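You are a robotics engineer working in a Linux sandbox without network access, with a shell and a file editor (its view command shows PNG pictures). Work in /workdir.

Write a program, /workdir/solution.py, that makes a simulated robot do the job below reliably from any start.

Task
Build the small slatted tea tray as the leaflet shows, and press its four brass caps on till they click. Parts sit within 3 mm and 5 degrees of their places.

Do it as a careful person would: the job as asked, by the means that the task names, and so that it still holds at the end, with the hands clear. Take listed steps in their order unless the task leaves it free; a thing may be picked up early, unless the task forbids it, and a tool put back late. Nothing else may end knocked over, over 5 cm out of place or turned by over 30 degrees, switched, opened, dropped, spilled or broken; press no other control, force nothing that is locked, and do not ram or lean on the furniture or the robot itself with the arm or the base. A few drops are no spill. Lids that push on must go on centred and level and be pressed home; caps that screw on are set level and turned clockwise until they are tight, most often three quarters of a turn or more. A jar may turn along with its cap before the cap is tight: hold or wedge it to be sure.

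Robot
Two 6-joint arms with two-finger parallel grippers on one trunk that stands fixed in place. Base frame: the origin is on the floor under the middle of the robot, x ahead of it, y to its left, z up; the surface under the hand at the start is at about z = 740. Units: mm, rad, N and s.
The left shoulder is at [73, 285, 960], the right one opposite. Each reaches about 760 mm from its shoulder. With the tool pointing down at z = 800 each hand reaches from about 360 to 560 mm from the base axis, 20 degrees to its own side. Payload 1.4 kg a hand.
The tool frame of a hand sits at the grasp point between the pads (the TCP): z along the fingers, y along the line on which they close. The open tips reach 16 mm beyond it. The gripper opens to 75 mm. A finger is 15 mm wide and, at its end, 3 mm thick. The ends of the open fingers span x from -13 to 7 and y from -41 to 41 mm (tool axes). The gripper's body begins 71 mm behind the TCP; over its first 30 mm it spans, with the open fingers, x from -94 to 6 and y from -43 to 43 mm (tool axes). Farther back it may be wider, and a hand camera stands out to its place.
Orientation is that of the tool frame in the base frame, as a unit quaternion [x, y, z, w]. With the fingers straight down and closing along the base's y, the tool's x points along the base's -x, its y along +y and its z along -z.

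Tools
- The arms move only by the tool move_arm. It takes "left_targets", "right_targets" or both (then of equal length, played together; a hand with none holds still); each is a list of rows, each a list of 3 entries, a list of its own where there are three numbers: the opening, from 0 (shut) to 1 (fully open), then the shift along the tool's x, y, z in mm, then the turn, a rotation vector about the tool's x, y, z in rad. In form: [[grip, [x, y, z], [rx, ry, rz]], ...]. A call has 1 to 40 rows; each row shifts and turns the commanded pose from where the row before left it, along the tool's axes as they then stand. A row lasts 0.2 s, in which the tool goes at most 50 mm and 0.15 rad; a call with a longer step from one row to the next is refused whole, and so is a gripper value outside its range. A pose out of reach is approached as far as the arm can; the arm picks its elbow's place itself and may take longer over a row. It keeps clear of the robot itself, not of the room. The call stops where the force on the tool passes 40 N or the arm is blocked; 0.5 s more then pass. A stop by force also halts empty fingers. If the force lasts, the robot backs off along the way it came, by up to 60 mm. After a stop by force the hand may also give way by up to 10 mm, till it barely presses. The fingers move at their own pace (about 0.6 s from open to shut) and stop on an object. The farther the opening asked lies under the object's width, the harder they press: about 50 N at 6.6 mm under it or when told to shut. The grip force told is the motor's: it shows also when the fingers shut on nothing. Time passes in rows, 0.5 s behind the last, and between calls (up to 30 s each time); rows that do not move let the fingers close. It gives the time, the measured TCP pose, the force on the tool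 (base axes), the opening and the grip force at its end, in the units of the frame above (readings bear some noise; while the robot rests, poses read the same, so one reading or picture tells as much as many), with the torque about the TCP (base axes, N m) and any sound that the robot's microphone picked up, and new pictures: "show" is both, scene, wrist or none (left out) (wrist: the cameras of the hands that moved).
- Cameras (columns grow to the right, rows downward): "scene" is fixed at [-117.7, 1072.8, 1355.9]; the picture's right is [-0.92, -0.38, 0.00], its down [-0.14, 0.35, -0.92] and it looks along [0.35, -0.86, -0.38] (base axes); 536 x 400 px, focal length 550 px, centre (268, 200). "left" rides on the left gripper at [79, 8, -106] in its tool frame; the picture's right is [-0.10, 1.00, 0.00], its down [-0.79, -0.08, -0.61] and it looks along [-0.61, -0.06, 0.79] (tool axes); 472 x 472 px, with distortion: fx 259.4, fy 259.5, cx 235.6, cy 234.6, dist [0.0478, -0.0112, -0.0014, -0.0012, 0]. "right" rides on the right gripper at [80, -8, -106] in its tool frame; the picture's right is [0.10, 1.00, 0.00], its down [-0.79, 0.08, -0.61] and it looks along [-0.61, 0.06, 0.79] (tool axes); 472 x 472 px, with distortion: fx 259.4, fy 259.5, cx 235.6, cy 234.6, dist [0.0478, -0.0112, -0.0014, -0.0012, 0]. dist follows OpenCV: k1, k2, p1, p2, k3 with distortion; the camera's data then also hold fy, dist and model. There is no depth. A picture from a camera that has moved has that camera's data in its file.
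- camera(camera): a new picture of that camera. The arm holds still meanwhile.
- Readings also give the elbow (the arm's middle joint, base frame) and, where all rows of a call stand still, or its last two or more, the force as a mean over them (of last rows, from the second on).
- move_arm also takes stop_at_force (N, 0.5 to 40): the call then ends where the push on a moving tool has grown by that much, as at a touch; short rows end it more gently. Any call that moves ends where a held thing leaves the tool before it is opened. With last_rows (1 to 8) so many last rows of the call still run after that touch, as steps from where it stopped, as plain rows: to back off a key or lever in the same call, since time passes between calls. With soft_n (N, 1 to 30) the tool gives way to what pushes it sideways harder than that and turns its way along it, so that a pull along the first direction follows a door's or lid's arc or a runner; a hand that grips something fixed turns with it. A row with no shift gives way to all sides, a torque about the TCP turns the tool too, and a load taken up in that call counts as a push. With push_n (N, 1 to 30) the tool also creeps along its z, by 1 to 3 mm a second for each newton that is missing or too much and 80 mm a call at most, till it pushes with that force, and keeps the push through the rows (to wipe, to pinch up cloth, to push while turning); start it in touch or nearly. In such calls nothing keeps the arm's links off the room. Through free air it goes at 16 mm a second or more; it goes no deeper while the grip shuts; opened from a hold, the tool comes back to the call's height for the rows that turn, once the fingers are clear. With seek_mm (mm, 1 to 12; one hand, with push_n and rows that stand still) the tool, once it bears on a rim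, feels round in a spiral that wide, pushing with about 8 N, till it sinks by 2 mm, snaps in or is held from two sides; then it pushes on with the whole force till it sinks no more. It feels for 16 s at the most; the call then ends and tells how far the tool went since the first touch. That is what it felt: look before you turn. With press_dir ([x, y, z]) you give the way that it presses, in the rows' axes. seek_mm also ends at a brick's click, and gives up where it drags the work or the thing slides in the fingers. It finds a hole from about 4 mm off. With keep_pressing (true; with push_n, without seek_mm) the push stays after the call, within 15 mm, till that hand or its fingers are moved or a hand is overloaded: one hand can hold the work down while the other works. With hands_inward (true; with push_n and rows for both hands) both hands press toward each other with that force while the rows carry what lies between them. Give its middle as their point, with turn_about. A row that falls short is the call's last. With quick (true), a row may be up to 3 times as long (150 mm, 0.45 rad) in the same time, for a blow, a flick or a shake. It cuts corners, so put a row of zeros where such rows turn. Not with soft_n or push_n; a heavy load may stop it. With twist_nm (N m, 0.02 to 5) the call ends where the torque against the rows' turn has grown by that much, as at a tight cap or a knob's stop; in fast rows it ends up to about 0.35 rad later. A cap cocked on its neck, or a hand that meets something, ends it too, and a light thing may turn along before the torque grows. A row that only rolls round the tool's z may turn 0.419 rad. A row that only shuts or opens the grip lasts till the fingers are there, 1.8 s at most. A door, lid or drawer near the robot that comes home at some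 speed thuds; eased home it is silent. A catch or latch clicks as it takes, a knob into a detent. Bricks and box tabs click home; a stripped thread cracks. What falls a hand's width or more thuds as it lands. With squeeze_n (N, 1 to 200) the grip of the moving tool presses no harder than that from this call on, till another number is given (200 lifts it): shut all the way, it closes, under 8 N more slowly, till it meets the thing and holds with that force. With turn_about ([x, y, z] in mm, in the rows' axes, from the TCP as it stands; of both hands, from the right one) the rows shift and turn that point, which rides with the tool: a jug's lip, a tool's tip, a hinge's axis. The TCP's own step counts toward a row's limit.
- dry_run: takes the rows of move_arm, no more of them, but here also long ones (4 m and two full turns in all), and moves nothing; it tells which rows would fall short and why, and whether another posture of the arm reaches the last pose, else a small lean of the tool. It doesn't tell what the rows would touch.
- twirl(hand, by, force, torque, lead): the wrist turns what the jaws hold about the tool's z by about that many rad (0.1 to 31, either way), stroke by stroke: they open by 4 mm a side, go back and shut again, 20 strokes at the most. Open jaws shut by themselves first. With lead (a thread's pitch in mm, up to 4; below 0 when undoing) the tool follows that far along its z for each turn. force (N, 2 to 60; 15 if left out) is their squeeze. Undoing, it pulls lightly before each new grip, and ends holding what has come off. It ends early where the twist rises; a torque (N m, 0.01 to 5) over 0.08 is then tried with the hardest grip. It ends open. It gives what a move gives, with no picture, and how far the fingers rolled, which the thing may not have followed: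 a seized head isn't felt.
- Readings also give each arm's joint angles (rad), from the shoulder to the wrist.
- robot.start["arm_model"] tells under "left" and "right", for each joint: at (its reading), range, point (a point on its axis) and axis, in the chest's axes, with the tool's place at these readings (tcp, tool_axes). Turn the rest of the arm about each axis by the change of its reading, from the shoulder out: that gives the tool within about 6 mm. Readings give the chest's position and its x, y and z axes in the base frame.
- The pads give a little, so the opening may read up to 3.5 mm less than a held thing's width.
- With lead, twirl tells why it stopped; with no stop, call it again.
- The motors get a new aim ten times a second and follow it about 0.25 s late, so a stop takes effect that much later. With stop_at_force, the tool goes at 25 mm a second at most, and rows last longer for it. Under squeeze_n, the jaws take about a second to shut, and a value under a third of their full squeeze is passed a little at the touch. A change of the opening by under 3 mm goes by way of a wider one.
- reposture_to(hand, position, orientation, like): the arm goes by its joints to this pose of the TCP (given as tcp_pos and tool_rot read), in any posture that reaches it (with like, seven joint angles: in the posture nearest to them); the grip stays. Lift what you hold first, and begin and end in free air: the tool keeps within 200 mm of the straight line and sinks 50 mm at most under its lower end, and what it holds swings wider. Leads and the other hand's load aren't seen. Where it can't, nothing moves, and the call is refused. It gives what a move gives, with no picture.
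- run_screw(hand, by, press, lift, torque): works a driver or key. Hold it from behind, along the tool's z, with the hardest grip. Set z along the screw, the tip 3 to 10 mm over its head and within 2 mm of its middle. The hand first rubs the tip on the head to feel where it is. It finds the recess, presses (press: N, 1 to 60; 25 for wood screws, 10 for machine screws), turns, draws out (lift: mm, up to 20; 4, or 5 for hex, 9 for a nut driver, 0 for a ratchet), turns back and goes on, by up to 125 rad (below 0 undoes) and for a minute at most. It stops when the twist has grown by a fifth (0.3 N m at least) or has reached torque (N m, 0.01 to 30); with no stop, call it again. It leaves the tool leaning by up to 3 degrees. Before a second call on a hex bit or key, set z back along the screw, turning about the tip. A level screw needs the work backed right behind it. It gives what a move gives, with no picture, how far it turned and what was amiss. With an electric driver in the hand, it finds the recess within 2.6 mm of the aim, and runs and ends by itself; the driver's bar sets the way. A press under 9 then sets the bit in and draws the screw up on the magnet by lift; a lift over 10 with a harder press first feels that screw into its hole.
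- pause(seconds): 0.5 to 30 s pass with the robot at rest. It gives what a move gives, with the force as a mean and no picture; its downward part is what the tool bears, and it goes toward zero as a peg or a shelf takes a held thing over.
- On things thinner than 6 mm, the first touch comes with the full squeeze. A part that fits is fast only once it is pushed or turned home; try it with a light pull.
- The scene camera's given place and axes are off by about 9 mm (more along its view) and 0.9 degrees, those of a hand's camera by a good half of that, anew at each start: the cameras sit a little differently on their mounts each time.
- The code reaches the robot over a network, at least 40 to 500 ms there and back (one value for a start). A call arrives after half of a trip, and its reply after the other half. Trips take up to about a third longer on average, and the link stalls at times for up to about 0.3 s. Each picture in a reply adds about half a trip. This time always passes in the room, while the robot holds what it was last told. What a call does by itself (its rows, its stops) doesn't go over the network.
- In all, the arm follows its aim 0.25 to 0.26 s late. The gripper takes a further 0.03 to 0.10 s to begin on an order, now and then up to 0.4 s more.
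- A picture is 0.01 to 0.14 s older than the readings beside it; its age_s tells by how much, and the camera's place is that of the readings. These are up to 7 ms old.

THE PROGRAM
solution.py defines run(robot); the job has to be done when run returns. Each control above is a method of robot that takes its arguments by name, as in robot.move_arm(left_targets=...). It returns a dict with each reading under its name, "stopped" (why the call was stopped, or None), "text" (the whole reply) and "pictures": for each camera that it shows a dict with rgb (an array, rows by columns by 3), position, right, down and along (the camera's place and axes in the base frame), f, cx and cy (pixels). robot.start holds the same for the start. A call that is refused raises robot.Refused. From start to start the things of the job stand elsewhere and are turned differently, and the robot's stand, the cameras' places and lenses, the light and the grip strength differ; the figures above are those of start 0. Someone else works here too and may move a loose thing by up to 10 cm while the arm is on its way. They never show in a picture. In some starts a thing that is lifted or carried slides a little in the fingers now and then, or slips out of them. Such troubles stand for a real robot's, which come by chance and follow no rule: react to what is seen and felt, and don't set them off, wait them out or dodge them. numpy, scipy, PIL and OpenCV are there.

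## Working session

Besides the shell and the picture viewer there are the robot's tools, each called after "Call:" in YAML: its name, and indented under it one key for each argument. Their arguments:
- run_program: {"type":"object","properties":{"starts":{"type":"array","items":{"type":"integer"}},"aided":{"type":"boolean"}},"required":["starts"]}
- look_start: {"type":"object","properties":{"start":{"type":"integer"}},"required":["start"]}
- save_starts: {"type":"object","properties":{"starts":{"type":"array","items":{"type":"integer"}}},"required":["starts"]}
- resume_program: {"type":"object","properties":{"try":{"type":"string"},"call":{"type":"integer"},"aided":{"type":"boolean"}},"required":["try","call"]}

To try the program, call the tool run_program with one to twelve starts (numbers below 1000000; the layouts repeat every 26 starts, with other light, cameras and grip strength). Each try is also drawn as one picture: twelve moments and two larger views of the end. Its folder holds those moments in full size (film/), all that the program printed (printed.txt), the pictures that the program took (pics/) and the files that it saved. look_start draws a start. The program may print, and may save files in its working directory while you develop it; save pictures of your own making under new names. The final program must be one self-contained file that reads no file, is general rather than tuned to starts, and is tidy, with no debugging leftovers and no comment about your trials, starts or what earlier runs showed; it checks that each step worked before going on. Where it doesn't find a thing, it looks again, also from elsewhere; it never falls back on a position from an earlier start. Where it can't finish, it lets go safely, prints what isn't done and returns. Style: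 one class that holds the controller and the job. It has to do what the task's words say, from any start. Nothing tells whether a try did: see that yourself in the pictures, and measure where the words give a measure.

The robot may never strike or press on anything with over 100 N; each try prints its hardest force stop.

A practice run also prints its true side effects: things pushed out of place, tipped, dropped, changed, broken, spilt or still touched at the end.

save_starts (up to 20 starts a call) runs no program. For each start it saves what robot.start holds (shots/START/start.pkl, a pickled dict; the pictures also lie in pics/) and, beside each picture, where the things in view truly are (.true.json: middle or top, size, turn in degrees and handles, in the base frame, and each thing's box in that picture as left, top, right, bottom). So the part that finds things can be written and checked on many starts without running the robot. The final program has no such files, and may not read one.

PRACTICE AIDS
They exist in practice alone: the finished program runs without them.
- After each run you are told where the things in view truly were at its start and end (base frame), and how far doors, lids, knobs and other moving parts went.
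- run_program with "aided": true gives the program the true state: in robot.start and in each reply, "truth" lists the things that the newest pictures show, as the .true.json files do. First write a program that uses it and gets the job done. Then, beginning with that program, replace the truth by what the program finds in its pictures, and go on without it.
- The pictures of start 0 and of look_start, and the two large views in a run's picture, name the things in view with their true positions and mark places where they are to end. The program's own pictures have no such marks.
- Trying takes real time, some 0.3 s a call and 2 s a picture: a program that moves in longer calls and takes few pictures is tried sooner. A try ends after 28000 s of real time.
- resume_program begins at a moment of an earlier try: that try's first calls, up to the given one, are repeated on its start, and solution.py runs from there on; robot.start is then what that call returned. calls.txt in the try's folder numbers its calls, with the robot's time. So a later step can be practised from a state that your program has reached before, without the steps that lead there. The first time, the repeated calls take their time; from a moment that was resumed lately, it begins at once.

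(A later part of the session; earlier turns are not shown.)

```bash
cd /workdir && cat src/a_geom.py src/b_shapes.py
```

```text
"""Builds the slatted tea tray: pan, bearers, slats, end rails and caps go into or onto the frame."""
from types import SimpleNamespace as Record

import cv2
import numpy as np

# ---------------------------------------------------------------- rigid motions (mm, rad)

X, Y, Z = np.eye(3)
DOWN = np.diag([-1.0, 1.0, -1.0])


def rotation(vector):
    return cv2.Rodrigues(np.asarray(vector, float))[0]


def quaternion_matrix(quaternion):
    x, y, z, w = np.asarray(quaternion) / np.linalg.norm(quaternion)
    cross = np.array([[0, -z, y], [z, 0, -x], [-y, x, 0]])
    return np.eye(3) + 2 * w * cross + 2 * cross @ cross


def rotation_vector(matrix):
    sine = np.array([matrix[2, 1] - matrix[1, 2], matrix[0, 2] - matrix[2, 0], matrix[1, 0] - matrix[0, 1]]) / 2
    size, cosine = np.linalg.norm(sine), (np.trace(matrix) - 1) / 2
    if size < 1e-4:
        return sine if cosine > 0 else cv2.Rodrigues(np.ascontiguousarray(matrix))[0].ravel()
    return sine * np.arctan2(size, cosine) / size


def pose(position=(0, 0, 0), matrix=None):
    result = np.eye(4)
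    result[:3, 3] = position
    if matrix is not None:
        result[:3, :3] = matrix
    return result


def flat_pose(x, y, z, yaw=0.0):
    return pose((x, y, z), rotation(Z * yaw))


def inverse(motion):
    return pose(-motion[:3, :3].T @ motion[:3, 3], motion[:3, :3].T)


def from_step(step):
    return pose(step[:3], rotation(step[3:]))


def to_step(motion):
    return np.r_[motion[:3, 3], rotation_vector(motion[:3, :3])]


def apply(motion, points):
    return np.asarray(points) @ motion[:3, :3].T + motion[:3, 3]


def raised(motion, height):
    return pose(Z * height) @ motion


def heading(motion):
    return np.arctan2(motion[1, 0], motion[0, 0])


def between(start, end, count):
    """Evenly spaced poses from one level pose to another."""
    turn = heading(inverse(start) @ end)
    return np.array([flat_pose(*(start[:3, 3] + share * (end[:3, 3] - start[:3, 3])), heading(start) + share * turn)
                     for share in np.linspace(0, 1, count)])


def unit(vectors):
    return vectors / np.maximum(np.linalg.norm(vectors, axis=-1, keepdims=True), 1e-9)


def tool_attitude(yaw, lean=0.0, side=0.0):
    """Fingers down with the camera behind them as seen along yaw; then leant forward and sideways."""
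    return rotation(Z * yaw) @ DOWN @ rotation(X * side) @ rotation(-Y * lean)


# ---------------------------------------------------------------- the arm

# Joints, counted alike on both arms: turret, shoulder, elbow, pitch, swing, roll.
SHOULDER_OUT, UPPER_ARM, WRIST_LINK = 20.0, 264.0, 73.9
FOREARM, FOREARM_BEND = np.hypot(245.0, 60.0), np.arctan2(245.0, 60.0) - np.pi / 2
WRIST_TO_TCP = np.array([44.0, 0.0, 166.3])
JOINT_LOW = np.array([-1.9, -1.5, 0.36, -1.53, -1.53, -2.06])
JOINT_HIGH = np.array([1.9, 2.06, 3.05, 1.53, 1.53, 2.06])


def arm_points(root, joints):
    """Elbow, pitch joint and wrist, and the tool's attitude."""
    turret, shoulder, elbow, pitch, swing, roll = joints
    out = np.array([np.cos(turret), np.sin(turret), 0.0])
    fore, hand = shoulder + elbow + FOREARM_BEND, shoulder + elbow + pitch
    first = root + out * (SHOULDER_OUT + UPPER_ARM * np.sin(shoulder)) + Z * UPPER_ARM * np.cos(shoulder)
    second = first + FOREARM * (out * np.sin(fore) + Z * np.cos(fore))
    third = second + WRIST_LINK * (out * np.sin(hand) + Z * np.cos(hand))
    attitude = (rotation(Z * turret) @ rotation(Y * (hand - np.pi)) @ rotation(X * swing)
                @ rotation(Z * roll) @ DOWN)
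    return first, second, third, attitude


def forward(root, joints):
    *_, wrist, attitude = arm_points(root, joints)
    return pose(wrist + attitude @ WRIST_TO_TCP, attitude)


def solve(root, tools):
    """Joint angles for one tool pose or a stack of them; an elbow under 0.24 marks a pose out of reach."""
    attitude = tools[..., :3, :3]
    wrist = tools[..., :3, 3] - attitude @ WRIST_TO_TCP - root
    turret = np.arctan2(wrist[..., 1], wrist[..., 0])
    c, s = np.cos(turret)[..., None], np.sin(turret)[..., None]
    turned = attitude @ DOWN
    first, third = c * turned[..., 0, :] + s * turned[..., 1, :], turned[..., 2, :]
    second = c * turned[..., 1, :] - s * turned[..., 0, :]
    hand = np.arctan2(first[..., 2], third[..., 2]) + np.pi
    swing = -np.arcsin(np.clip(second[..., 2], -1, 1))
    roll = np.arctan2(second[..., 0], second[..., 1])
    out = np.hypot(wrist[..., 0], wrist[..., 1]) - SHOULDER_OUT - WRIST_LINK * np.sin(hand)
    up = wrist[..., 2] - WRIST_LINK * np.cos(hand)
    cosine = (out ** 2 + up ** 2 - UPPER_ARM ** 2 - FOREARM ** 2) / (2 * UPPER_ARM * FOREARM)
    bend = np.arccos(np.clip(cosine, -1, 1)) - np.maximum(cosine - 1, 0)
    shoulder = np.arctan2(out, up) - np.arctan2(FOREARM * np.sin(bend), UPPER_ARM + FOREARM * np.cos(bend))
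    elbow = bend - FOREARM_BEND
    return np.stack([turret, shoulder, elbow, hand - shoulder - elbow, swing, roll], -1)


def joint_room(joints):
    """How far the joint nearest to a limit still is from it."""
    return np.minimum(joints - JOINT_LOW, JOINT_HIGH - joints).min(-1)


def reachable(joints):
    """The nearest joint angles within the limits; an arm that would have to be longer points the same way."""
    short = max(JOINT_LOW[2] + 0.04 - joints[2], 0)
    return np.clip(joints + short * np.array([0, -0.49, 1, -0.51, 0, 0]), JOINT_LOW + 0.04, JOINT_HIGH - 0.04)


def paced(corners, stride=40.0):
    """Rows of joint angles along a path through corners: eased in and out, no faster than the arm follows calmly."""
    corners = np.array(corners)
    tools = [forward(np.zeros(3), joints) for joints in corners]
    steps = np.array([to_step(inverse(a) @ b) for a, b in zip(tools, tools[1:])])
    effort = np.max([np.abs(np.diff(corners, axis=0))[:, :4].max(1) / 0.1, np.linalg.norm(steps[:, :3], axis=1) / stride,
                     np.linalg.norm(steps[:, 3:], axis=1) / 0.125], 0)
    marks = np.r_[0, np.cumsum(effort + 1e-6)]
    count = int(marks[-1] + 2.5)
    speeds = np.minimum(np.minimum(np.arange(count) + 1, count - np.arange(count)) / 2.5, 1)
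    reached = np.cumsum(speeds) / speeds.sum() * marks[-1]
    return list(np.stack([np.interp(reached, marks, angles) for angles in corners.T], 1))


# ---------------------------------------------------------------- shapes

# A shape is a table of short pieces of edge and some boxes that hide what lies behind them. A piece holds
# its bevel's axis (0:3), its direction (3:6), its outward direction (6:9), half the angle through which the
# surface turns there (9), the bevel's radius (10) and its length (11).
ROUND = np.pi / 2


def edge(start, end, outward, spread=np.pi / 4, bevel=0.6, spacing=5.0):
    start, end, outward = np.asarray(start, float), np.asarray(end, float), unit(np.asarray(outward, float))
    length = np.linalg.norm(end - start)
    count = max(1, int(length / spacing))
    points = start + np.outer((np.arange(count) + 0.5) / count, end - start)
    if spread < ROUND:
        points -= outward * bevel / np.cos(spread)
    rest = np.r_[(end - start) / length, outward, spread, bevel, length / count]
    return np.c_[points, np.tile(rest, (count, 1))]


def face(corners, normal, **style):
    """The edges round a flat face; its corners run counter-clockwise about the normal, those of a hole clockwise."""
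    corners = np.asarray(corners, float)
    return np.vstack([edge(a, b, normal + unit(np.cross(b - a, normal)), **style)
                      for a, b in zip(corners, np.roll(corners, -1, 0))])


def prism(corners, depth, **style):
    """The edges of the solid that lies behind a face by the vector depth."""
    corners, normal = np.asarray(corners, float), -unit(np.asarray(depth, float))
    pieces = [face(corners, normal, **style), face(corners[::-1] + depth, -normal, **style)]
    sides = unit(np.cross(np.roll(corners, -1, 0) - corners, normal))
    for corner, before, after in zip(corners, np.roll(sides, 1, 0), sides):
        turn = np.arctan2(np.cross(before, after) @ normal, before @ after)
        if turn > 0.1:
            pieces.append(edge(corner, corner + depth, before + after, turn / 2, **style))
    return np.vstack(pieces)


def rectangle(half_x, half_y, z):
    return np.array([[half_x, half_y, z], [-half_x, half_y, z], [-half_x, -half_y, z], [half_x, -half_y, z]])


def circle(x, y, z, radius, count=12):
    angles = np.arange(count) * 2 * np.pi / count
    return [x, y, z] + radius / np.cos(np.pi / count) * np.c_[np.cos(angles), np.sin(angles), 0 * angles]


def rounded_rectangle(half_x, half_y, z, radius):
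    angles = np.linspace(0, np.pi / 2, 4) + np.arange(4)[:, None] * np.pi / 2
    arcs = radius * np.stack([np.cos(angles), np.sin(angles), 0 * angles], -1)
    return (rectangle(half_x - radius, half_y - radius, z)[:, None] + arcs).reshape(-1, 3)


def shank(x, y, low, high, radius):
    return np.vstack([edge((x, y, low), (x, y, high), way, ROUND, radius, 2.5) for way in (X + 0.1 * Y, -X - 0.1 * Y)])


def lathe(profile, count=16):
    """The rings of a solid turned about z; its profile (radius, height) runs counter-clockwise round the material."""
    profile = np.asarray(profile, float)
    normals = unit(np.diff(profile, axis=0)[:, ::-1] * (1, -1))
    pieces = []
    for (radius, z), before, after in zip(profile[1:], normals, normals[1:]):
        corners, (out, up) = circle(0, 0, z, radius, count), unit(before + after)
        pieces += [edge(a, b, unit((a + b) * (1, 1, 0)) * out + Z * up, np.arccos(before @ after) / 2, 0.1)
                   for a, b in zip(corners, np.roll(corners, -1, 0))]
    return np.vstack(pieces)


def box(x, y, z):
    return np.sort(np.array([x, y, z], float), 1).T


def make_shape(colour, pieces, boxes, axis=0 * Z, vivid=0.9):
    """A shape may be round about an axis; vivid is how much of its colour a picture shows along its outline."""
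    return Record(colour=colour, pieces=np.vstack(pieces), boxes=np.reshape(boxes, (-1, 2, 3)), axis=axis, vivid=vivid)


def moved(shape, motion):
    """A shape after a motion that turns by right angles only."""
    pieces, matrix = shape.pieces.copy(), motion[:3, :3]
    pieces[:, :9] = np.c_[apply(motion, pieces[:, :3]), pieces[:, 3:6] @ matrix.T, pieces[:, 6:9] @ matrix.T]
    return make_shape(shape.colour, [pieces], np.sort(apply(motion, shape.boxes), 1), matrix @ shape.axis, shape.vivid)


SIGNS = [(1, 1), (-1, 1), (-1, -1), (1, -1)]
RIM_HEIGHT, PIN_HEIGHT, PIN_X, PIN_Y, POCKET_X, SLAT_PITCH = 46.0, 66.0, 107.0, 52.0, 60.0, 21.0


def frame_shape():
    side = [(100, 64), (65.5, 64), (65.5, 70), (54.5, 70), (54.5, 64), (-54.5, 64), (-54.5, 70), (-65.5, 70),
            (-65.5, 64), (-100, 64)]
    opening = np.c_[np.r_[side, -np.array(side)], np.full(20, RIM_HEIGHT)]
    pieces = [face(outline, normal, bevel=0.35, spacing=7.0) for outline, normal in (
        (rectangle(114, 76, RIM_HEIGHT), Z), (rectangle(114, 76, 24)[::-1], -Z), (rectangle(112, 73.8, 5.5)[::-1], -Z))]
    pieces.append(face(opening[::-1], Z, bevel=0.35))
    boxes = [box((-111.5, 111.5), (-73.5, 73.5), (6.5, 24))]
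    for sign in (1, -1):
        boxes += [box((100 * sign, 114 * sign), (-76, 76), (24, RIM_HEIGHT)),
                  box((-114, 114), (70 * sign, 76 * sign), (24, RIM_HEIGHT))]
        boxes += [box(span, (64 * sign, 70 * sign), (24, RIM_HEIGHT)) for span in ((-100, -66), (-54, 54), (66, 100))]
    for a, b in SIGNS:
        pieces += [edge((114 * a, 76 * b, 24), (114 * a, 76 * b, RIM_HEIGHT), (a, b, 0), bevel=2.5, spacing=7.0),
                   shank(PIN_X * a, PIN_Y * b, RIM_HEIGHT + 2, PIN_HEIGHT - 1.2, 2.9),
                   face(circle(PIN_X * a, PIN_Y * b, PIN_HEIGHT, 2.9, 6), Z, bevel=1.3)]
        boxes.append(box((PIN_X * a - 2.3, PIN_X * a + 2.3), (PIN_Y * b - 2.3, PIN_Y * b + 2.3), (24, PIN_HEIGHT - 1)))
    return make_shape('red', pieces, boxes, vivid=0.75)


def finger_shape(width):
    front = [(5.94, 2.68, 13.57), (6.17, 7.46, -14.1), (6.1, 23.0, -51.4)]
    back = [(5.01, 0.19, 14.3), (-8.42, -0.19, 11.41), (-60.0, 2.65, -47.8)]
    pieces = []
    for sign in (1, -1):
        outer, inner = [(np.array(line) + Y * width / 2) * (1, sign, 1) for line in (front, back)]
        pieces += [edge(a, b, Y * sign, ROUND, 0.0, 3.0) for a, b in zip(outer, outer[1:])]
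        pieces.append(edge(inner[0], outer[0], Z + X, ROUND, 0.0, 1.2))
        if width > 30:
            pieces += [edge(a, b, -Y * sign, ROUND, 0.0, 4.0) for a, b in zip(inner, inner[1:])]
    return make_shape('black', pieces, [])


def pan_shape():
    rim = rounded_rectangle(98.5, 62.5, 14.5, 8)
    return make_shape('black', [face(rim, Z, spacing=8.0), face(rim[::-1] - 14.5 * Z, -Z, spacing=8.0),
                                prism(rectangle(24.8, 5.8, 23), -Z * 18, spacing=3.0)],
                      [box((-25, 25), (-6, 6), (0, 23)), box((-96, 96), (-60, 60), (0.5, 6))])


def bearer_shape():
    profile, boxes = [(-69.5, 0), (69.5, 0)], [box((-69.5, 69.5), (-5, 5), (0, 9))]
    notches = (2.5 - np.arange(6)) * SLAT_PITCH
    for high, low in zip(np.r_[69.5, notches - 7.5], np.r_[notches + 7.5, -69.5]):
        profile += [(high, 9), (high, 16.5), (high - 1.5, 18), (low + 1.5, 18), (low, 16.5), (low, 9)]
        boxes.append(box((low + 0.3, high - 0.3), (-5, 5), (0, 17.3)))
    corners = np.insert(np.array(profile[:2] + profile[3:-1]), 1, -5, axis=1)
    return make_shape('tan', [prism(corners, Y * 10, bevel=0.2, spacing=2.0)], boxes)


def rail_shape():
    holes = [face(circle(x, 0, 12, 3.45, 10)[::-1], Z, bevel=0.2) for x in (PIN_Y, -PIN_Y)]
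    return make_shape('red', [prism(rectangle(76, 12, 12), -Z * 12, bevel=0.75, spacing=4.0)] + holes,
                      [box((-76, 76), (-12, 12), (0, 12))])


def slat_shape():
    return make_shape('red', [prism(rectangle(99, 7, 14), -Z * 14, bevel=0.8, spacing=4.0)],
                      [box((-99, 99), (-7, 7), (0, 14))])


def cap_shape():
    profile = [(3.75, 5), (3.75, 0), (8, 0), (8, 10.2), (6.2, 12.6), (3.5, 13.55), (0, 14)]
    return make_shape('brass', [lathe(profile), shank(0, 0, 0, 10.2, 8.0)], [box((-5.5, 5.5), (-5.5, 5.5), (0.5, 12.5))],
                      Z, 0.55)


SHAPES = {'frame': frame_shape(), 'pan': pan_shape(), 'bearer': bearer_shape(), 'slat': slat_shape(),
          'rail': rail_shape(), 'cap': cap_shape()}
SIZES = {'frame': (228, 152, 46), 'pan': (197, 125, 23), 'bearer': (139, 10, 18), 'slat': (198, 14, 14),
         'rail': (152, 24, 12), 'cap': (16, 16, 14),
         'fallen bearer': (139, 18, 10), 'fallen cap': (14, 16, 16), 'upturned cap': (16, 16, 14)}
BOARD = (330, 230, 8)

# A part that lies the wrong way counts as a kind of its own. A quarter turn makes it the next kind, which is given
# here with its pose in the axes of the former.
TURNED = {'fallen bearer': ('bearer', pose((0, -9, 5), rotation(-X * ROUND))),
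          'fallen cap': ('cap', pose((-7, 0, 8), rotation(Y * ROUND))),
          'upturned cap': ('fallen cap', pose((-8, 0, 7), rotation(Y * ROUND)))}
for lie, (righted, quarter_turn) in TURNED.items():
    SHAPES[lie] = moved(SHAPES[righted], quarter_turn)
```

```bash
cd /workdir && cat src/c_vision.py
```

```text
# ---------------------------------------------------------------- pictures

def project(lens, points):
    depth = np.maximum(points[..., 2], 1.0)
    x, y = points[..., 0] / depth, points[..., 1] / depth
    k1, k2, p1, p2, k3 = lens.dist
    square = np.minimum(x * x + y * y, 2.5)
    gain = 1 + square * (k1 + square * (k2 + square * k3))
    return np.stack([lens.fx * (x * gain + 2 * p1 * x * y + p2 * (square + 2 * x * x)) + lens.cx,
                     lens.fy * (y * gain + p1 * (square + 2 * y * y) + 2 * p2 * x * y) + lens.cy], -1)


def rays(lens, pixels):
    matrix = np.array([[lens.fx, 0, lens.cx], [0, lens.fy, lens.cy], [0, 0, 1]])
    flat = cv2.undistortPoints(np.asarray(pixels, np.float64).reshape(-1, 1, 2), matrix, lens.dist).reshape(-1, 2)
    return np.c_[flat, np.ones(len(flat))]


def sample(image, pixels):
    """The image's values at an array of pixel positions with two leading axes."""
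    pixels = pixels.astype(np.float32)
    return cv2.remap(image, pixels[..., 0], pixels[..., 1], cv2.INTER_LINEAR, borderMode=cv2.BORDER_REPLICATE)


def ramp(values, low, high):
    return np.clip((values - low) / (high - low), 0, 1)


def blurred(image, sigma):
    return cv2.GaussianBlur(image, (0, 0), sigma)


def balanced(rgb):
    """The picture without its colour cast; the gripper's grey body, always in view, is the reference."""
    rows, columns = rgb.shape[:2]
    grey = rgb[int(rows * 0.81):int(rows * 0.91), int(columns * 0.38):int(columns * 0.62)].reshape(-1, 3).mean(0) + 2
    return (rgb * np.clip(grey[1] / grey, 0.8, 1.25)).astype(np.float32)


def colour_maps(image):
    """For each colour of the work, how far each pixel is of it (0 to 1); brightness counts against the table's."""
    red, green, blue = np.log(blurred(image, 0.6) + 6).transpose(2, 0, 1)
    warm, yellow = red - green, green - blue
    table = ramp(warm, -0.03, -0.08) * ramp(yellow, 0.0, 0.05)
    bare = green[table > 0.9]
    lit = green - (np.percentile(bare, 60) if len(bare) > 3000 else np.median(green[-60:-30, 190:280]) + 0.8)
    reddish = ramp(warm - 0.2 * yellow, 0.08, 0.26) * ramp(warm, 0.15, 0.32)
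    neutral = ramp(np.hypot(warm, yellow), 0.14, 0.07)
    return {'red': reddish, 'green': table,
            'tan': ramp(yellow, 0.14, 0.26) * ramp(warm, -0.02, 0.06) * ramp(warm - 0.2 * yellow, 0.26, 0.16),
            'brass': ramp(yellow, 0.35, 0.6) * ramp(warm, -0.02, 0.05) * ramp(warm - 0.2 * yellow, 0.2, 0.1),
            'pale': neutral * ramp(lit, -0.5, -0.3),
            'black': neutral * ramp(lit, -0.1, -0.3)}


def edge_maps(image):
    """Edge strength (0 to 1) across each of eight directions."""
    smooth = np.sqrt(blurred(image, 0.8) + 8)
    across, down = cv2.Sobel(smooth, cv2.CV_32F, 1, 0), cv2.Sobel(smooth, cv2.CV_32F, 0, 1)
    xx, yy, xy = [cv2.transform(product, np.ones((1, 3))) for product in (across * across, down * down, across * down)]
    angles = np.arange(8) * np.pi / 8
    strengths = [cv2.sqrt(np.abs(xx * float(c * c) + yy * float(s * s) + xy * float(2 * c * s)))
                 for c, s in zip(np.cos(angles), np.sin(angles))]
    strengths = [np.maximum(strength - strengths[index - 4], 0) for index, strength in enumerate(strengths)]
    return [strength / (strength + 3) for strength in strengths]


def gripper_mask(lens, size, mount, width, margin):
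    """True where the hand does not hide the room."""
    mask = np.ones(size, np.uint8)
    tip = [(6, 0, 14.3), (6, 2.7, 13.6), (-8.4, 0, 11.6)]
    knee = [(6.2, 0, -14), (6.2, 7.5, -14), (-30.5, 1, -14), (-30.5, 6, -14)]
    base = [(6.1, 1, -62), (6.1, 27.5, -62), (-72, 3, -62), (-72, 20, -62)]
    solids = [(np.array(a + b) + Y * width / 2) * (1, sign, 1) for a, b in ((tip, knee), (knee, base)) for sign in (1, -1)]
    for solid in solids:
        pixels = project(lens, apply(inverse(mount), solid))
        cv2.fillConvexPoly(mask, cv2.convexHull(np.round(pixels).astype(np.int32)), 0)
    mask[int(project(lens, apply(inverse(mount), (6, 0, -56)))[1]):] = 0
    return cv2.erode(mask, np.ones((2 * margin + 1,) * 2, np.uint8), borderValue=0) > 0


def picture_layers(view, key):
    """Colour or edge maps of a view, blurred to a scale; they are made when first needed."""
    if key not in view.layers:
        name, scale = key
        if scale:
            sharp = picture_layers(view, (name, 0))
            view.layers[key] = np.array([blurred(layer, scale) for layer in sharp]) if name == 'edges' else blurred(sharp, scale)
        elif name == 'edges':
            view.layers[key] = edge_maps(view.image)
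        else:
            view.layers.update({(colour, 0): layer for colour, layer in colour_maps(view.image).items()})
    return view.layers[key]


def hidden(points, eye, boxes):
    """Which points have one of the boxes between them and the eye."""
    if not len(boxes):
        return np.zeros(len(points), bool)
    towards = eye - points
    towards = np.where(np.abs(towards) < 1e-6, 1e-6, towards)
    cuts = (boxes[None] - points[:, None, None]) / towards[:, None, None]
    enter, leave = cuts.min(2).max(2), cuts.max(2).min(2)
    return ((enter < leave) & (leave > 0) & (enter < 1)).any(1)


def visible_edges(view, shape, place, blockers=()):
    """The pieces of a shape that a view shows when the shape lies at place (camera axes).

    Blockers are other things, as pairs of their place in the shape's axes and their boxes.
    """
    pieces, eye = shape.pieces, inverse(place)[:3, 3]
    along, outward, spread = pieces[:, 3:6], pieces[:, 6:9], pieces[:, 9]
    sideways = unit(np.cross(along, eye - pieces[:, :3]))
    sideways *= np.where(np.sum(sideways * outward, 1) < 0, -1, 1)[:, None]
    outline = np.sum(sideways * outward, 1) >= np.cos(spread) - 1e-9
    crease = ~outline & (np.sum((eye - pieces[:, :3]) * outward, 1) > 0) & (spread > 0.6)
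    bulge = np.where(outline[:, None], sideways, outward)
    points = pieces[:, :3] + bulge * pieces[:, 10:11]
    probes = points + bulge * 0.8
    inside = apply(place, points)
    pixels = project(view.lens, inside)
    rows, columns = view.free.shape
    keep = (outline | crease) & (inside[:, 2] > 25) & (np.abs(inside[:, :2]).max(1) < 1.3 * inside[:, 2])
    keep &= view.free[np.clip(pixels[:, 1], 0, rows - 1).astype(int), np.clip(pixels[:, 0], 0, columns - 1).astype(int)]
    keep[keep] = ~hidden(probes[keep], eye, shape.boxes)
    for where, boxes in blockers:
        back = inverse(where)
        keep[keep] = ~hidden(apply(back, probes[keep]), apply(back, eye), boxes)
    points, pixels, inside = points[keep], pixels[keep], inside[keep]
    shifts = np.stack([project(view.lens, inside + 0.1 * axis) - pixels for axis in place[:3, :3].T], -1) * 10
    tangent = np.einsum('nij,nj->ni', shifts, along[keep])
    normal = unit(tangent[:, ::-1] * (1, -1))
    normal *= np.where(np.einsum('ni,nij,nj->n', normal, shifts, sideways[keep]) < 0, -1, 1)[:, None]
    weight = np.minimum(np.linalg.norm(tangent, axis=1) * pieces[keep, 11] / 4, 1) * np.where(outline[keep], 1, 0.3)
    return Record(pixels=pixels, normal=normal, outline=outline[keep], weight=weight, points=points,
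                  motion=np.concatenate([shifts, np.cross(points[:, None], shifts)], -1))


def match_scores(view, shape, edges, steps, scale):
    """How well the edges, moved by each of the steps, lie on the picture's edges and colour borders."""
    rows, columns = view.free.shape
    moved = steps.astype(np.float32) @ edges.motion.transpose(2, 1, 0).reshape(6, -1).astype(np.float32)
    x, y = np.split(moved + edges.pixels.T.ravel().astype(np.float32), 2, 1)
    direction = np.round(np.arctan2(edges.normal[:, 1], edges.normal[:, 0]) * 8 / np.pi).astype(int) % 8
    stack = picture_layers(view, ('edges', scale)).reshape(-1, columns)
    found = cv2.remap(stack, x, np.clip(y, 0, rows - 1) + (direction * rows).astype(np.float32), cv2.INTER_NEAREST)
    scores = found @ edges.weight.astype(np.float32)
    colour = picture_layers(view, (shape.colour, scale))
    dx, dy = (edges.normal.T * (1 + scale)).astype(np.float32)
    inner, outer = [cv2.remap(colour, x + sign * dx, y + sign * dy, cv2.INTER_NEAREST, borderMode=cv2.BORDER_REPLICATE)
                    for sign in (-1, 1)]
    return (scores + (inner - 0.7 * outer) @ (edges.weight * edges.outline).astype(np.float32)) / edges.weight.sum()


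def search(view, shape, place, doubt, blockers, seed):
    """The best match among many poses drawn from the doubt (a covariance of steps in the shape's axes)."""
    random = np.random.default_rng(seed)
    root = np.linalg.cholesky(doubt)
    edges = visible_edges(view, shape, place, blockers)
    if len(edges.weight) < 6:
        return place
    across = np.einsum('ni,nij->nj', edges.normal, edges.motion) @ root
    _, sizes, axes = np.linalg.svd(across * np.sqrt(edges.weight / edges.weight.sum())[:, None], full_matrices=False)
    basis = axes @ root.T
    crowd = np.zeros((1, 6))
    scales = [scale for scale in (6.0, 3.0, 1.6) if scale < sizes[0] * 0.8] + [0.8]
    for number, scale in enumerate(scales + [0.8]):
        fine = 0.5 if number == len(scales) else 1.0
        spread = np.full(6, 1.3) if number == 0 else np.minimum(fine * 0.6 * scale / np.maximum(sizes, 1e-6), 0.5)
        count = 4000 if number == 0 else 1500
        crowd = np.r_[crowd, crowd[random.integers(len(crowd), size=count)] + random.normal(size=(count, 6)) * spread]
        scores = match_scores(view, shape, edges, crowd @ basis, scale) - 0.003 * np.sum(crowd ** 2, 1)
        crowd = crowd[np.argsort(-scores)[:30]]
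    return place @ from_step(crowd[0] @ basis)


def edge_offsets(view, edges, reach):
    """For each piece, how far out the nearest clear edge of the picture lies (px), and how clear it is."""
    spots = np.arange(-reach - 1.5, reach + 1.51, 0.5)
    tangent = edges.normal[:, ::-1] * (1, -1)
    line = edges.pixels[:, None] + spots[None, :, None] * edges.normal[:, None]
    profile = sum(sample(view.image, line + shift * tangent[:, None]) for shift in (-1.2, 0, 1.2)) / 3
    profile = (profile[:, 2:] + 2 * profile[:, 1:-1] + profile[:, :-2]) / 4
    slope = np.linalg.norm(profile[:, 2:] - profile[:, :-2], axis=2)
    spots, middle = spots[3:-3], slope[:, 1:-1]
    peaks = (middle >= slope[:, 2:]) & (middle > slope[:, :-2])
    merit = np.where(peaks, middle * np.exp(-0.5 * (spots / (0.6 * reach)) ** 2), 0)
    best, index = merit.argmax(1), np.arange(len(merit))
    before, at, after = slope[index, best], slope[index, best + 1], slope[index, best + 2]
    offsets = spots[best] + 0.25 * np.clip((before - after) / np.minimum(before - 2 * at + after, -1e-6), -1, 1)
    return offsets, np.where(merit.max(1) > 0, ramp(at, 2.5, 10), 0)


def refine(view, shape, place, guess, doubt, blockers):
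    """Draws the shape's edges onto those of the picture; gives its place, the doubt left and the match's merit."""
    prior = np.linalg.inv(doubt)
    knowledge = np.zeros((6, 6))
    for reach in (3.0, 2.5, 2.0, 1.5, 1.5):
        edges = visible_edges(view, shape, place, blockers)
        if len(edges.weight) < 6:
            return Record(place=guess, doubt=doubt, knowledge=0 * knowledge, seen=0.0, support=0.0, colour=0.0, merit=0.0)
        offsets, clear = edge_offsets(view, edges, reach)
        across = np.einsum('ni,nij->nj', edges.normal, edges.motion)
        strayed, step = to_step(inverse(guess) @ place), np.zeros(6)
        for tolerance in (reach, reach / 2, reach / 3):
            left = offsets - across @ step
            weight = edges.weight * clear / (1 + (left / tolerance) ** 2) ** 2 / 0.5 ** 2
            knowledge = across.T @ (across * weight[:, None])
            step = np.linalg.solve(knowledge + prior, across.T @ (weight * offsets) - prior @ strayed)
        place = place @ from_step(step)
    outline = edges.weight * edges.outline
    share = outline / max(outline.sum(), 1)
    colour = share @ sample(picture_layers(view, (shape.colour, 0)), (edges.pixels - 1.8 * edges.normal)[None])[0]
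    support = share @ (clear * (np.abs(left) < 0.8))
    return Record(place=place, doubt=np.linalg.inv(knowledge + prior), knowledge=knowledge, seen=outline.sum(),
                  support=support, colour=colour, merit=(2 * support + min(colour / shape.vivid, 1)) / 3)


def fit(view, shape, guess, doubt, blockers=(), widenings=(1, 2)):
    """Finds a shape near a guess, both in the camera's axes; a poor match is searched for again, farther off."""
    telling = np.r_[1, 1, 1, 1 - np.abs(shape.axis)]
    doubt = doubt * np.outer(telling, telling) + 1e-9 * np.eye(6)
    best = None
    for number, widening in enumerate(widenings):
        found = Record(place=guess)
        for seed, share in enumerate((widening, 0.3)):
            place = search(view, shape, found.place, doubt * share, blockers, 2 * number + seed)
            found = refine(view, shape, place, guess, doubt * widening, blockers)
            if best is None or found.merit > best.merit + 0.01 * np.log(widening):
                best = found
            if best.merit > 0.9:
                return best
    return best


def evidence(view, kind, place):
    """How much a view speaks for a thing lying so: its edges must be there, and a cap's hole must be dark."""
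    shape = SHAPES[kind]
    edges = visible_edges(view, shape, place)
    if len(edges.weight) < 6:
        return 0.0
    offsets, clear = edge_offsets(view, edges, 1.5)
    total = (edges.weight / np.where(edges.outline, 1, 0.3)) @ (clear * np.exp(-2 * offsets ** 2) - 0.5)
    while kind in TURNED:
        kind, place = TURNED[kind][0], place @ TURNED[kind][1]
    facing = place[:3, 2] @ unit(place[:3, 3])
    if kind == 'cap' and facing > 0.3:
        rings = apply(place, [circle(0, 0, 0, radius) for radius in (2.0, 6.0)])
        hole, rim = np.log(sample(view.image, project(view.lens, rings))[..., 0] + 8)
        total += 12 * facing * (min(np.percentile(rim, 30) - np.median(hole), 1) - 0.35)
    return total


def doubt_of(shift, turn):
    """A covariance of steps from spreads in mm and in degrees."""
    return np.diag(np.r_[np.broadcast_to(shift, 3), np.radians(np.broadcast_to(turn, 3))] ** 2)


def loose_doubt(kind):
    """How well the place of a loose part is known before a close look."""
    return doubt_of((5, 4, 3), (1.5, 2, min(520 / SIZES[kind][0], 12)))


def make_thing(kind, place):
    return Record(kind=kind, place=place, shape=SHAPES[kind], doubt=loose_doubt(kind), score=0.0, moves=0, sure=False)


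def carry(motion):
    """The matrix that turns a small step in the inner axes of a motion into one in its outer axes."""
    matrix, (x, y, z) = motion[:3, :3], motion[:3, 3]
    return np.block([[matrix, np.array([[0, -z, y], [z, 0, -x], [-y, x, 0]]) @ matrix], [np.zeros((3, 3)), matrix]])


def carried(doubt, motion):
    matrix = carry(motion)
    return matrix @ doubt @ matrix.T


# ---------------------------------------------------------------- maps of the table

CELL = 2.0
COLOURS = ('red', 'green', 'tan', 'brass', 'pale', 'black')


def table_map(views, height, low, high):
    """The colour maps of several views, laid onto a level plane and averaged; near, steep views count most."""
    x, y = np.meshgrid(np.arange(low[0], high[0], CELL), np.arange(low[1], high[1], CELL))
    points = np.stack([x, y, np.full_like(x, height)], -1).astype(np.float32)
    sums = {colour: np.zeros(x.shape, np.float32) for colour in COLOURS}
    total = np.zeros(x.shape, np.float32)
    for view in views:
        inside = apply(inverse(view.camera).astype(np.float32), points)
        pixels = project(view.lens, inside)
        weight = sample(view.free.astype(np.float32), pixels) * (np.abs(inside[..., :2]).max(-1) < 1.3 * inside[..., 2])
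        distance = np.linalg.norm(inside, axis=-1)
        weight *= ((view.camera[2, 3] - height) / distance) ** 4 * (300 / distance) ** 2
        total += weight
        layers = colour_maps(view.image)
        for colour in COLOURS:
            sums[colour] += weight * sample(layers[colour], pixels)
    return Record(low=np.array(low, float), seen=total > 1e-3,
                  layers={colour: layer / np.maximum(total, 1e-3) for colour, layer in sums.items()})


def footprint(length, width, yaw, reach):
    """A turned rectangle as a kernel that reaches so many mm from its middle."""
    x, y = np.meshgrid(*[np.arange(-int(reach / CELL), int(reach / CELL) + 1) * CELL] * 2)
    along, across = x * np.cos(yaw) + y * np.sin(yaw), y * np.cos(yaw) - x * np.sin(yaw)
    return (ramp(length / 2 - np.abs(along), -CELL / 2, CELL / 2)
            * ramp(width / 2 - np.abs(across), -CELL / 2, CELL / 2)).astype(np.float32)


def patch_kernel(length, width, border, yaw):
    """Rewards a layer inside a rectangle and punishes it round about."""
    reach = np.hypot(length, width) / 2 + border
    inner = footprint(length, width, yaw, reach)
    sides = footprint(length, width + 2 * border, yaw, reach) - footprint(length, width + border, yaw, reach)
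    ends = footprint(length + 2 * border, width, yaw, reach) - footprint(length + border, width, yaw, reach)
    return inner / inner.sum() - 0.7 * sides / sides.sum() - 0.3 * ends / ends.sum()


def covered(ground, place, length, width):
    """The cells of a map under a rectangle."""
    mask = np.zeros(ground.seen.shape, np.uint8)
    corners = (apply(place, rectangle(length / 2, width / 2, 0))[:, :2] - ground.low) / CELL
    cv2.fillConvexPoly(mask, np.round(corners).astype(np.int32), 1)
    return mask > 0


def find_patches(ground, layer, length, width, border, count):
    """The places (x, y, yaw) where a layer best shows a rectangle of this size, the best first."""
    turns = 1 if length == width else 36 if 50 < width < 200 else 60
    best, best_yaw = np.full(layer.shape, -1, np.float32), np.zeros(layer.shape)
    for yaw in np.arange(turns) * np.pi / turns:
        score = cv2.filter2D(layer.astype(np.float32), -1, patch_kernel(length, width, border, yaw), borderType=cv2.BORDER_CONSTANT)
        best_yaw[score > best] = yaw
        best = np.maximum(best, score)
    patches = []
    while len(patches) < count and best.max() > 0.2:
        index = np.unravel_index(best.argmax(), best.shape)
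        x, y = ground.low + CELL * np.array(index[::-1])
        patches.append((x, y, best_yaw[index]))
        best[covered(ground, flat_pose(x, y, 0, best_yaw[index]), 1.7 * length + 6, 1.7 * width + 4)] = -1
    return patches


def disc(diameter):
    return cv2.getStructuringElement(cv2.MORPH_ELLIPSE, (int(diameter / CELL) | 1,) * 2)


def table_top(ground):
    green = cv2.morphologyEx((ground.layers['green'] > 0.6).astype(np.uint8), cv2.MORPH_OPEN, disc(14))
    return cv2.fillConvexPoly(np.zeros_like(green), cv2.convexHull(cv2.findNonZero(green)), 1) > 0


def lay_of_land(ground, known):
    """Adds to a map where the boards are, and how high the things that are no parts may rise.

    Such things, like the leaflet, are taken to lean back from the robot.
    """
    ground.boards = np.zeros_like(ground.table)
    boardlike = (0.6 - 0.6 * ground.layers['green'] + 0.4 * ground.layers['pale']) * ground.table
    for x, y, yaw in find_patches(ground, boardlike, *BOARD[:2], 20, 2):
        ground.boards |= covered(ground, flat_pose(x, y, 0, yaw), *BOARD[:2])
    other = ground.table & ground.seen & (ground.layers['green'] < 0.5) & (cv2.dilate(ground.boards.astype(np.uint8), disc(20)) == 0)
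    for thing in known:
        length, width, height = SIZES[thing.kind]
        other &= ~covered(ground, thing.place, length + height, width + height)
    ground.other = cv2.morphologyEx(other.astype(np.uint8), cv2.MORPH_OPEN, disc(70)) > 0
    ground.rise = np.minimum(np.cumsum(cv2.dilate(ground.other.astype(np.uint8), disc(24)), 1) * CELL * 2.2, 290)


def blocked_cells(ground, known):
    """Where nothing may be put down even when the known things are gone."""
    coloured = sum(ground.layers[colour] for colour in ('red', 'tan', 'brass')) > 0.5
    for thing in known:
        length, width, height = SIZES[thing.kind]
        coloured &= ~covered(ground, thing.place, length + height + 8, width + height + 8)
    return coloured | ground.other | (ground.rise > 0) | ~ground.table | ~ground.seen


def ends_shown(ground, part):
    """How clearly a red bar ends where it should (0 to 1); that tells a rail from a piece of a slat."""
    ends = np.outer(SIZES[part.kind][0] / 2 + np.array([-16, -10, 10, 16]), X)
    return min(cells(ground, ground.layers['red'], apply(part.place, ends * sign)) @ (0.5, 0.5, -0.5, -0.5) for sign in (1, -1))


def best_views(views, kind, place):
    """The views that show a part, those first that show all of it from near and steeply."""
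    length, _, height = SIZES[kind]
    line = apply(place, np.linspace((-length / 2, 0, height / 2), (length / 2, 0, height / 2), 9))

    def merit(view):
        inside = apply(inverse(view.camera), line)
        shown = sample(view.free.astype(np.float32), project(view.lens, inside)[None])[0] > 0.5
        shown &= (inside[:, 2] > 40) & (np.abs(inside[:, :2]).max(1) < 1.3 * inside[:, 2])
        return shown.mean() ** 2 * (1 + shown[::8].sum()) * (view.camera[2, 3] - place[2, 3]) / (inside[4] @ inside[4])

    return sorted([view for view in views if merit(view) > 0], key=merit, reverse=True)


def overlap(first, second):
    """Whether much of one part's middle line lies within the other, so that they cannot both be there."""
    def share(one, other):
        line = np.outer(np.linspace(-0.5, 0.5, 11) * SIZES[one.kind][0], X)
        inside = np.abs(apply(inverse(other.place) @ one.place, line)[:, :2]) < np.array(SIZES[other.kind][:2]) / 2 + 3
        return inside.all(1).mean()

    return max(share(first, second), share(second, first)) > 0.3


def cells(ground, layer, points):
    """A layer's values under some points."""
    index = np.round((points[..., :2] - ground.low) / CELL).astype(int)
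    return layer[np.clip(index[..., 1], 0, layer.shape[0] - 1), np.clip(index[..., 0], 0, layer.shape[1] - 1)]


# ---------------------------------------------------------------- calibration

# The errors of one hand: six joint offsets, a step from the camera's given place to its true one, and a shift
# and a tilt of the arm's root. Offsets in the wrist are taken to turn the tool at rest without shifting it.
HAND_SPREAD = np.r_[0.008, 0.008, 0.008, 0.05, 0.03, 0.05, 4, 4, 6, np.radians([0.6] * 3), 2.5, 2.5, 2, 0.007, 0.005]
WRIST_SHIFT = np.array([[-240.0, 0, 0], [0, 166.0, -44.0], [44.0, 0, 0]])
UNKNOWNS = len(HAND_SPREAD)
MODEL_DOUBT = doubt_of(0.8, 0.2)


def true_root(hand, errors):
    return pose(hand.root + errors[12:15] - WRIST_SHIFT @ errors[3:6], rotation((*errors[15:17], 0)))


def tool_pose(hand, joints, errors=None):
    errors = hand.errors if errors is None else errors
    return true_root(hand, errors) @ forward(np.zeros(3), joints + errors[:6])


def joints_for(hand, tools):
    return solve(np.zeros(3), inverse(true_root(hand, hand.errors)) @ tools) - hand.errors[:6]


def mount_pose(hand, errors=None):
    return hand.given_mount @ from_step((hand.errors if errors is None else errors)[6:12])


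def camera_pose(hand, joints, errors=None):
    return tool_pose(hand, joints, errors) @ mount_pose(hand, errors)


def slopes(function, values):
    """A function's value and its derivatives."""
    value = function(values)
    return value, np.stack([(function(values + 1e-5 * step) - value) / 1e-5 for step in np.eye(len(values))], 1)


def weigh(knowledge, doubt):
    """What is left of a fit's knowledge when a further doubt is added."""
    return knowledge @ np.linalg.inv(np.eye(6) + doubt @ knowledge)


def expected_place(sighting, unknowns):
    """Where the camera should see the tool or the frame, given its hand's errors and the frame's x, y, z, yaw."""
    if sighting.stay is None:
        return inverse(mount_pose(sighting.hand, unknowns))
    return inverse(camera_pose(sighting.hand, sighting.joints, unknowns)) @ flat_pose(*unknowns[UNKNOWNS:])


def unknowns_of(sighting):
    """Which of all unknowns (each hand's errors, the table's height, x, y, yaw of each stay) a sighting tells of."""
    own = np.arange(UNKNOWNS) + UNKNOWNS * sighting.hand.number
    if sighting.stay is None:
        return own
    first = 2 * UNKNOWNS + 1 + 3 * sighting.stay
    return np.r_[own, first, first + 1, 2 * UNKNOWNS, first + 2]


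def adjust(sightings, values, middle, spread):
    """Fits all unknowns to sightings of the fingers and of the frame; gives them and their covariance."""
    for round_ in range(3):
        normal, pull = np.diag(spread ** -2.0), (middle - values) / spread ** 2
        for sighting in sightings:
            index, back = unknowns_of(sighting), inverse(sighting.place)
            off, matrix = slopes(lambda unknowns: to_step(back @ expected_place(sighting, unknowns)), values[index])
            sighting.misfit = off @ sighting.knowledge @ off
            weighted = matrix.T @ sighting.knowledge / (1 + (sighting.misfit / 30 if round_ else 0))
            normal[np.ix_(index, index)] += weighted @ matrix
            pull[index] -= weighted @ off
        values = values + np.linalg.solve(normal, pull)
    return values, np.linalg.inv(normal)
```

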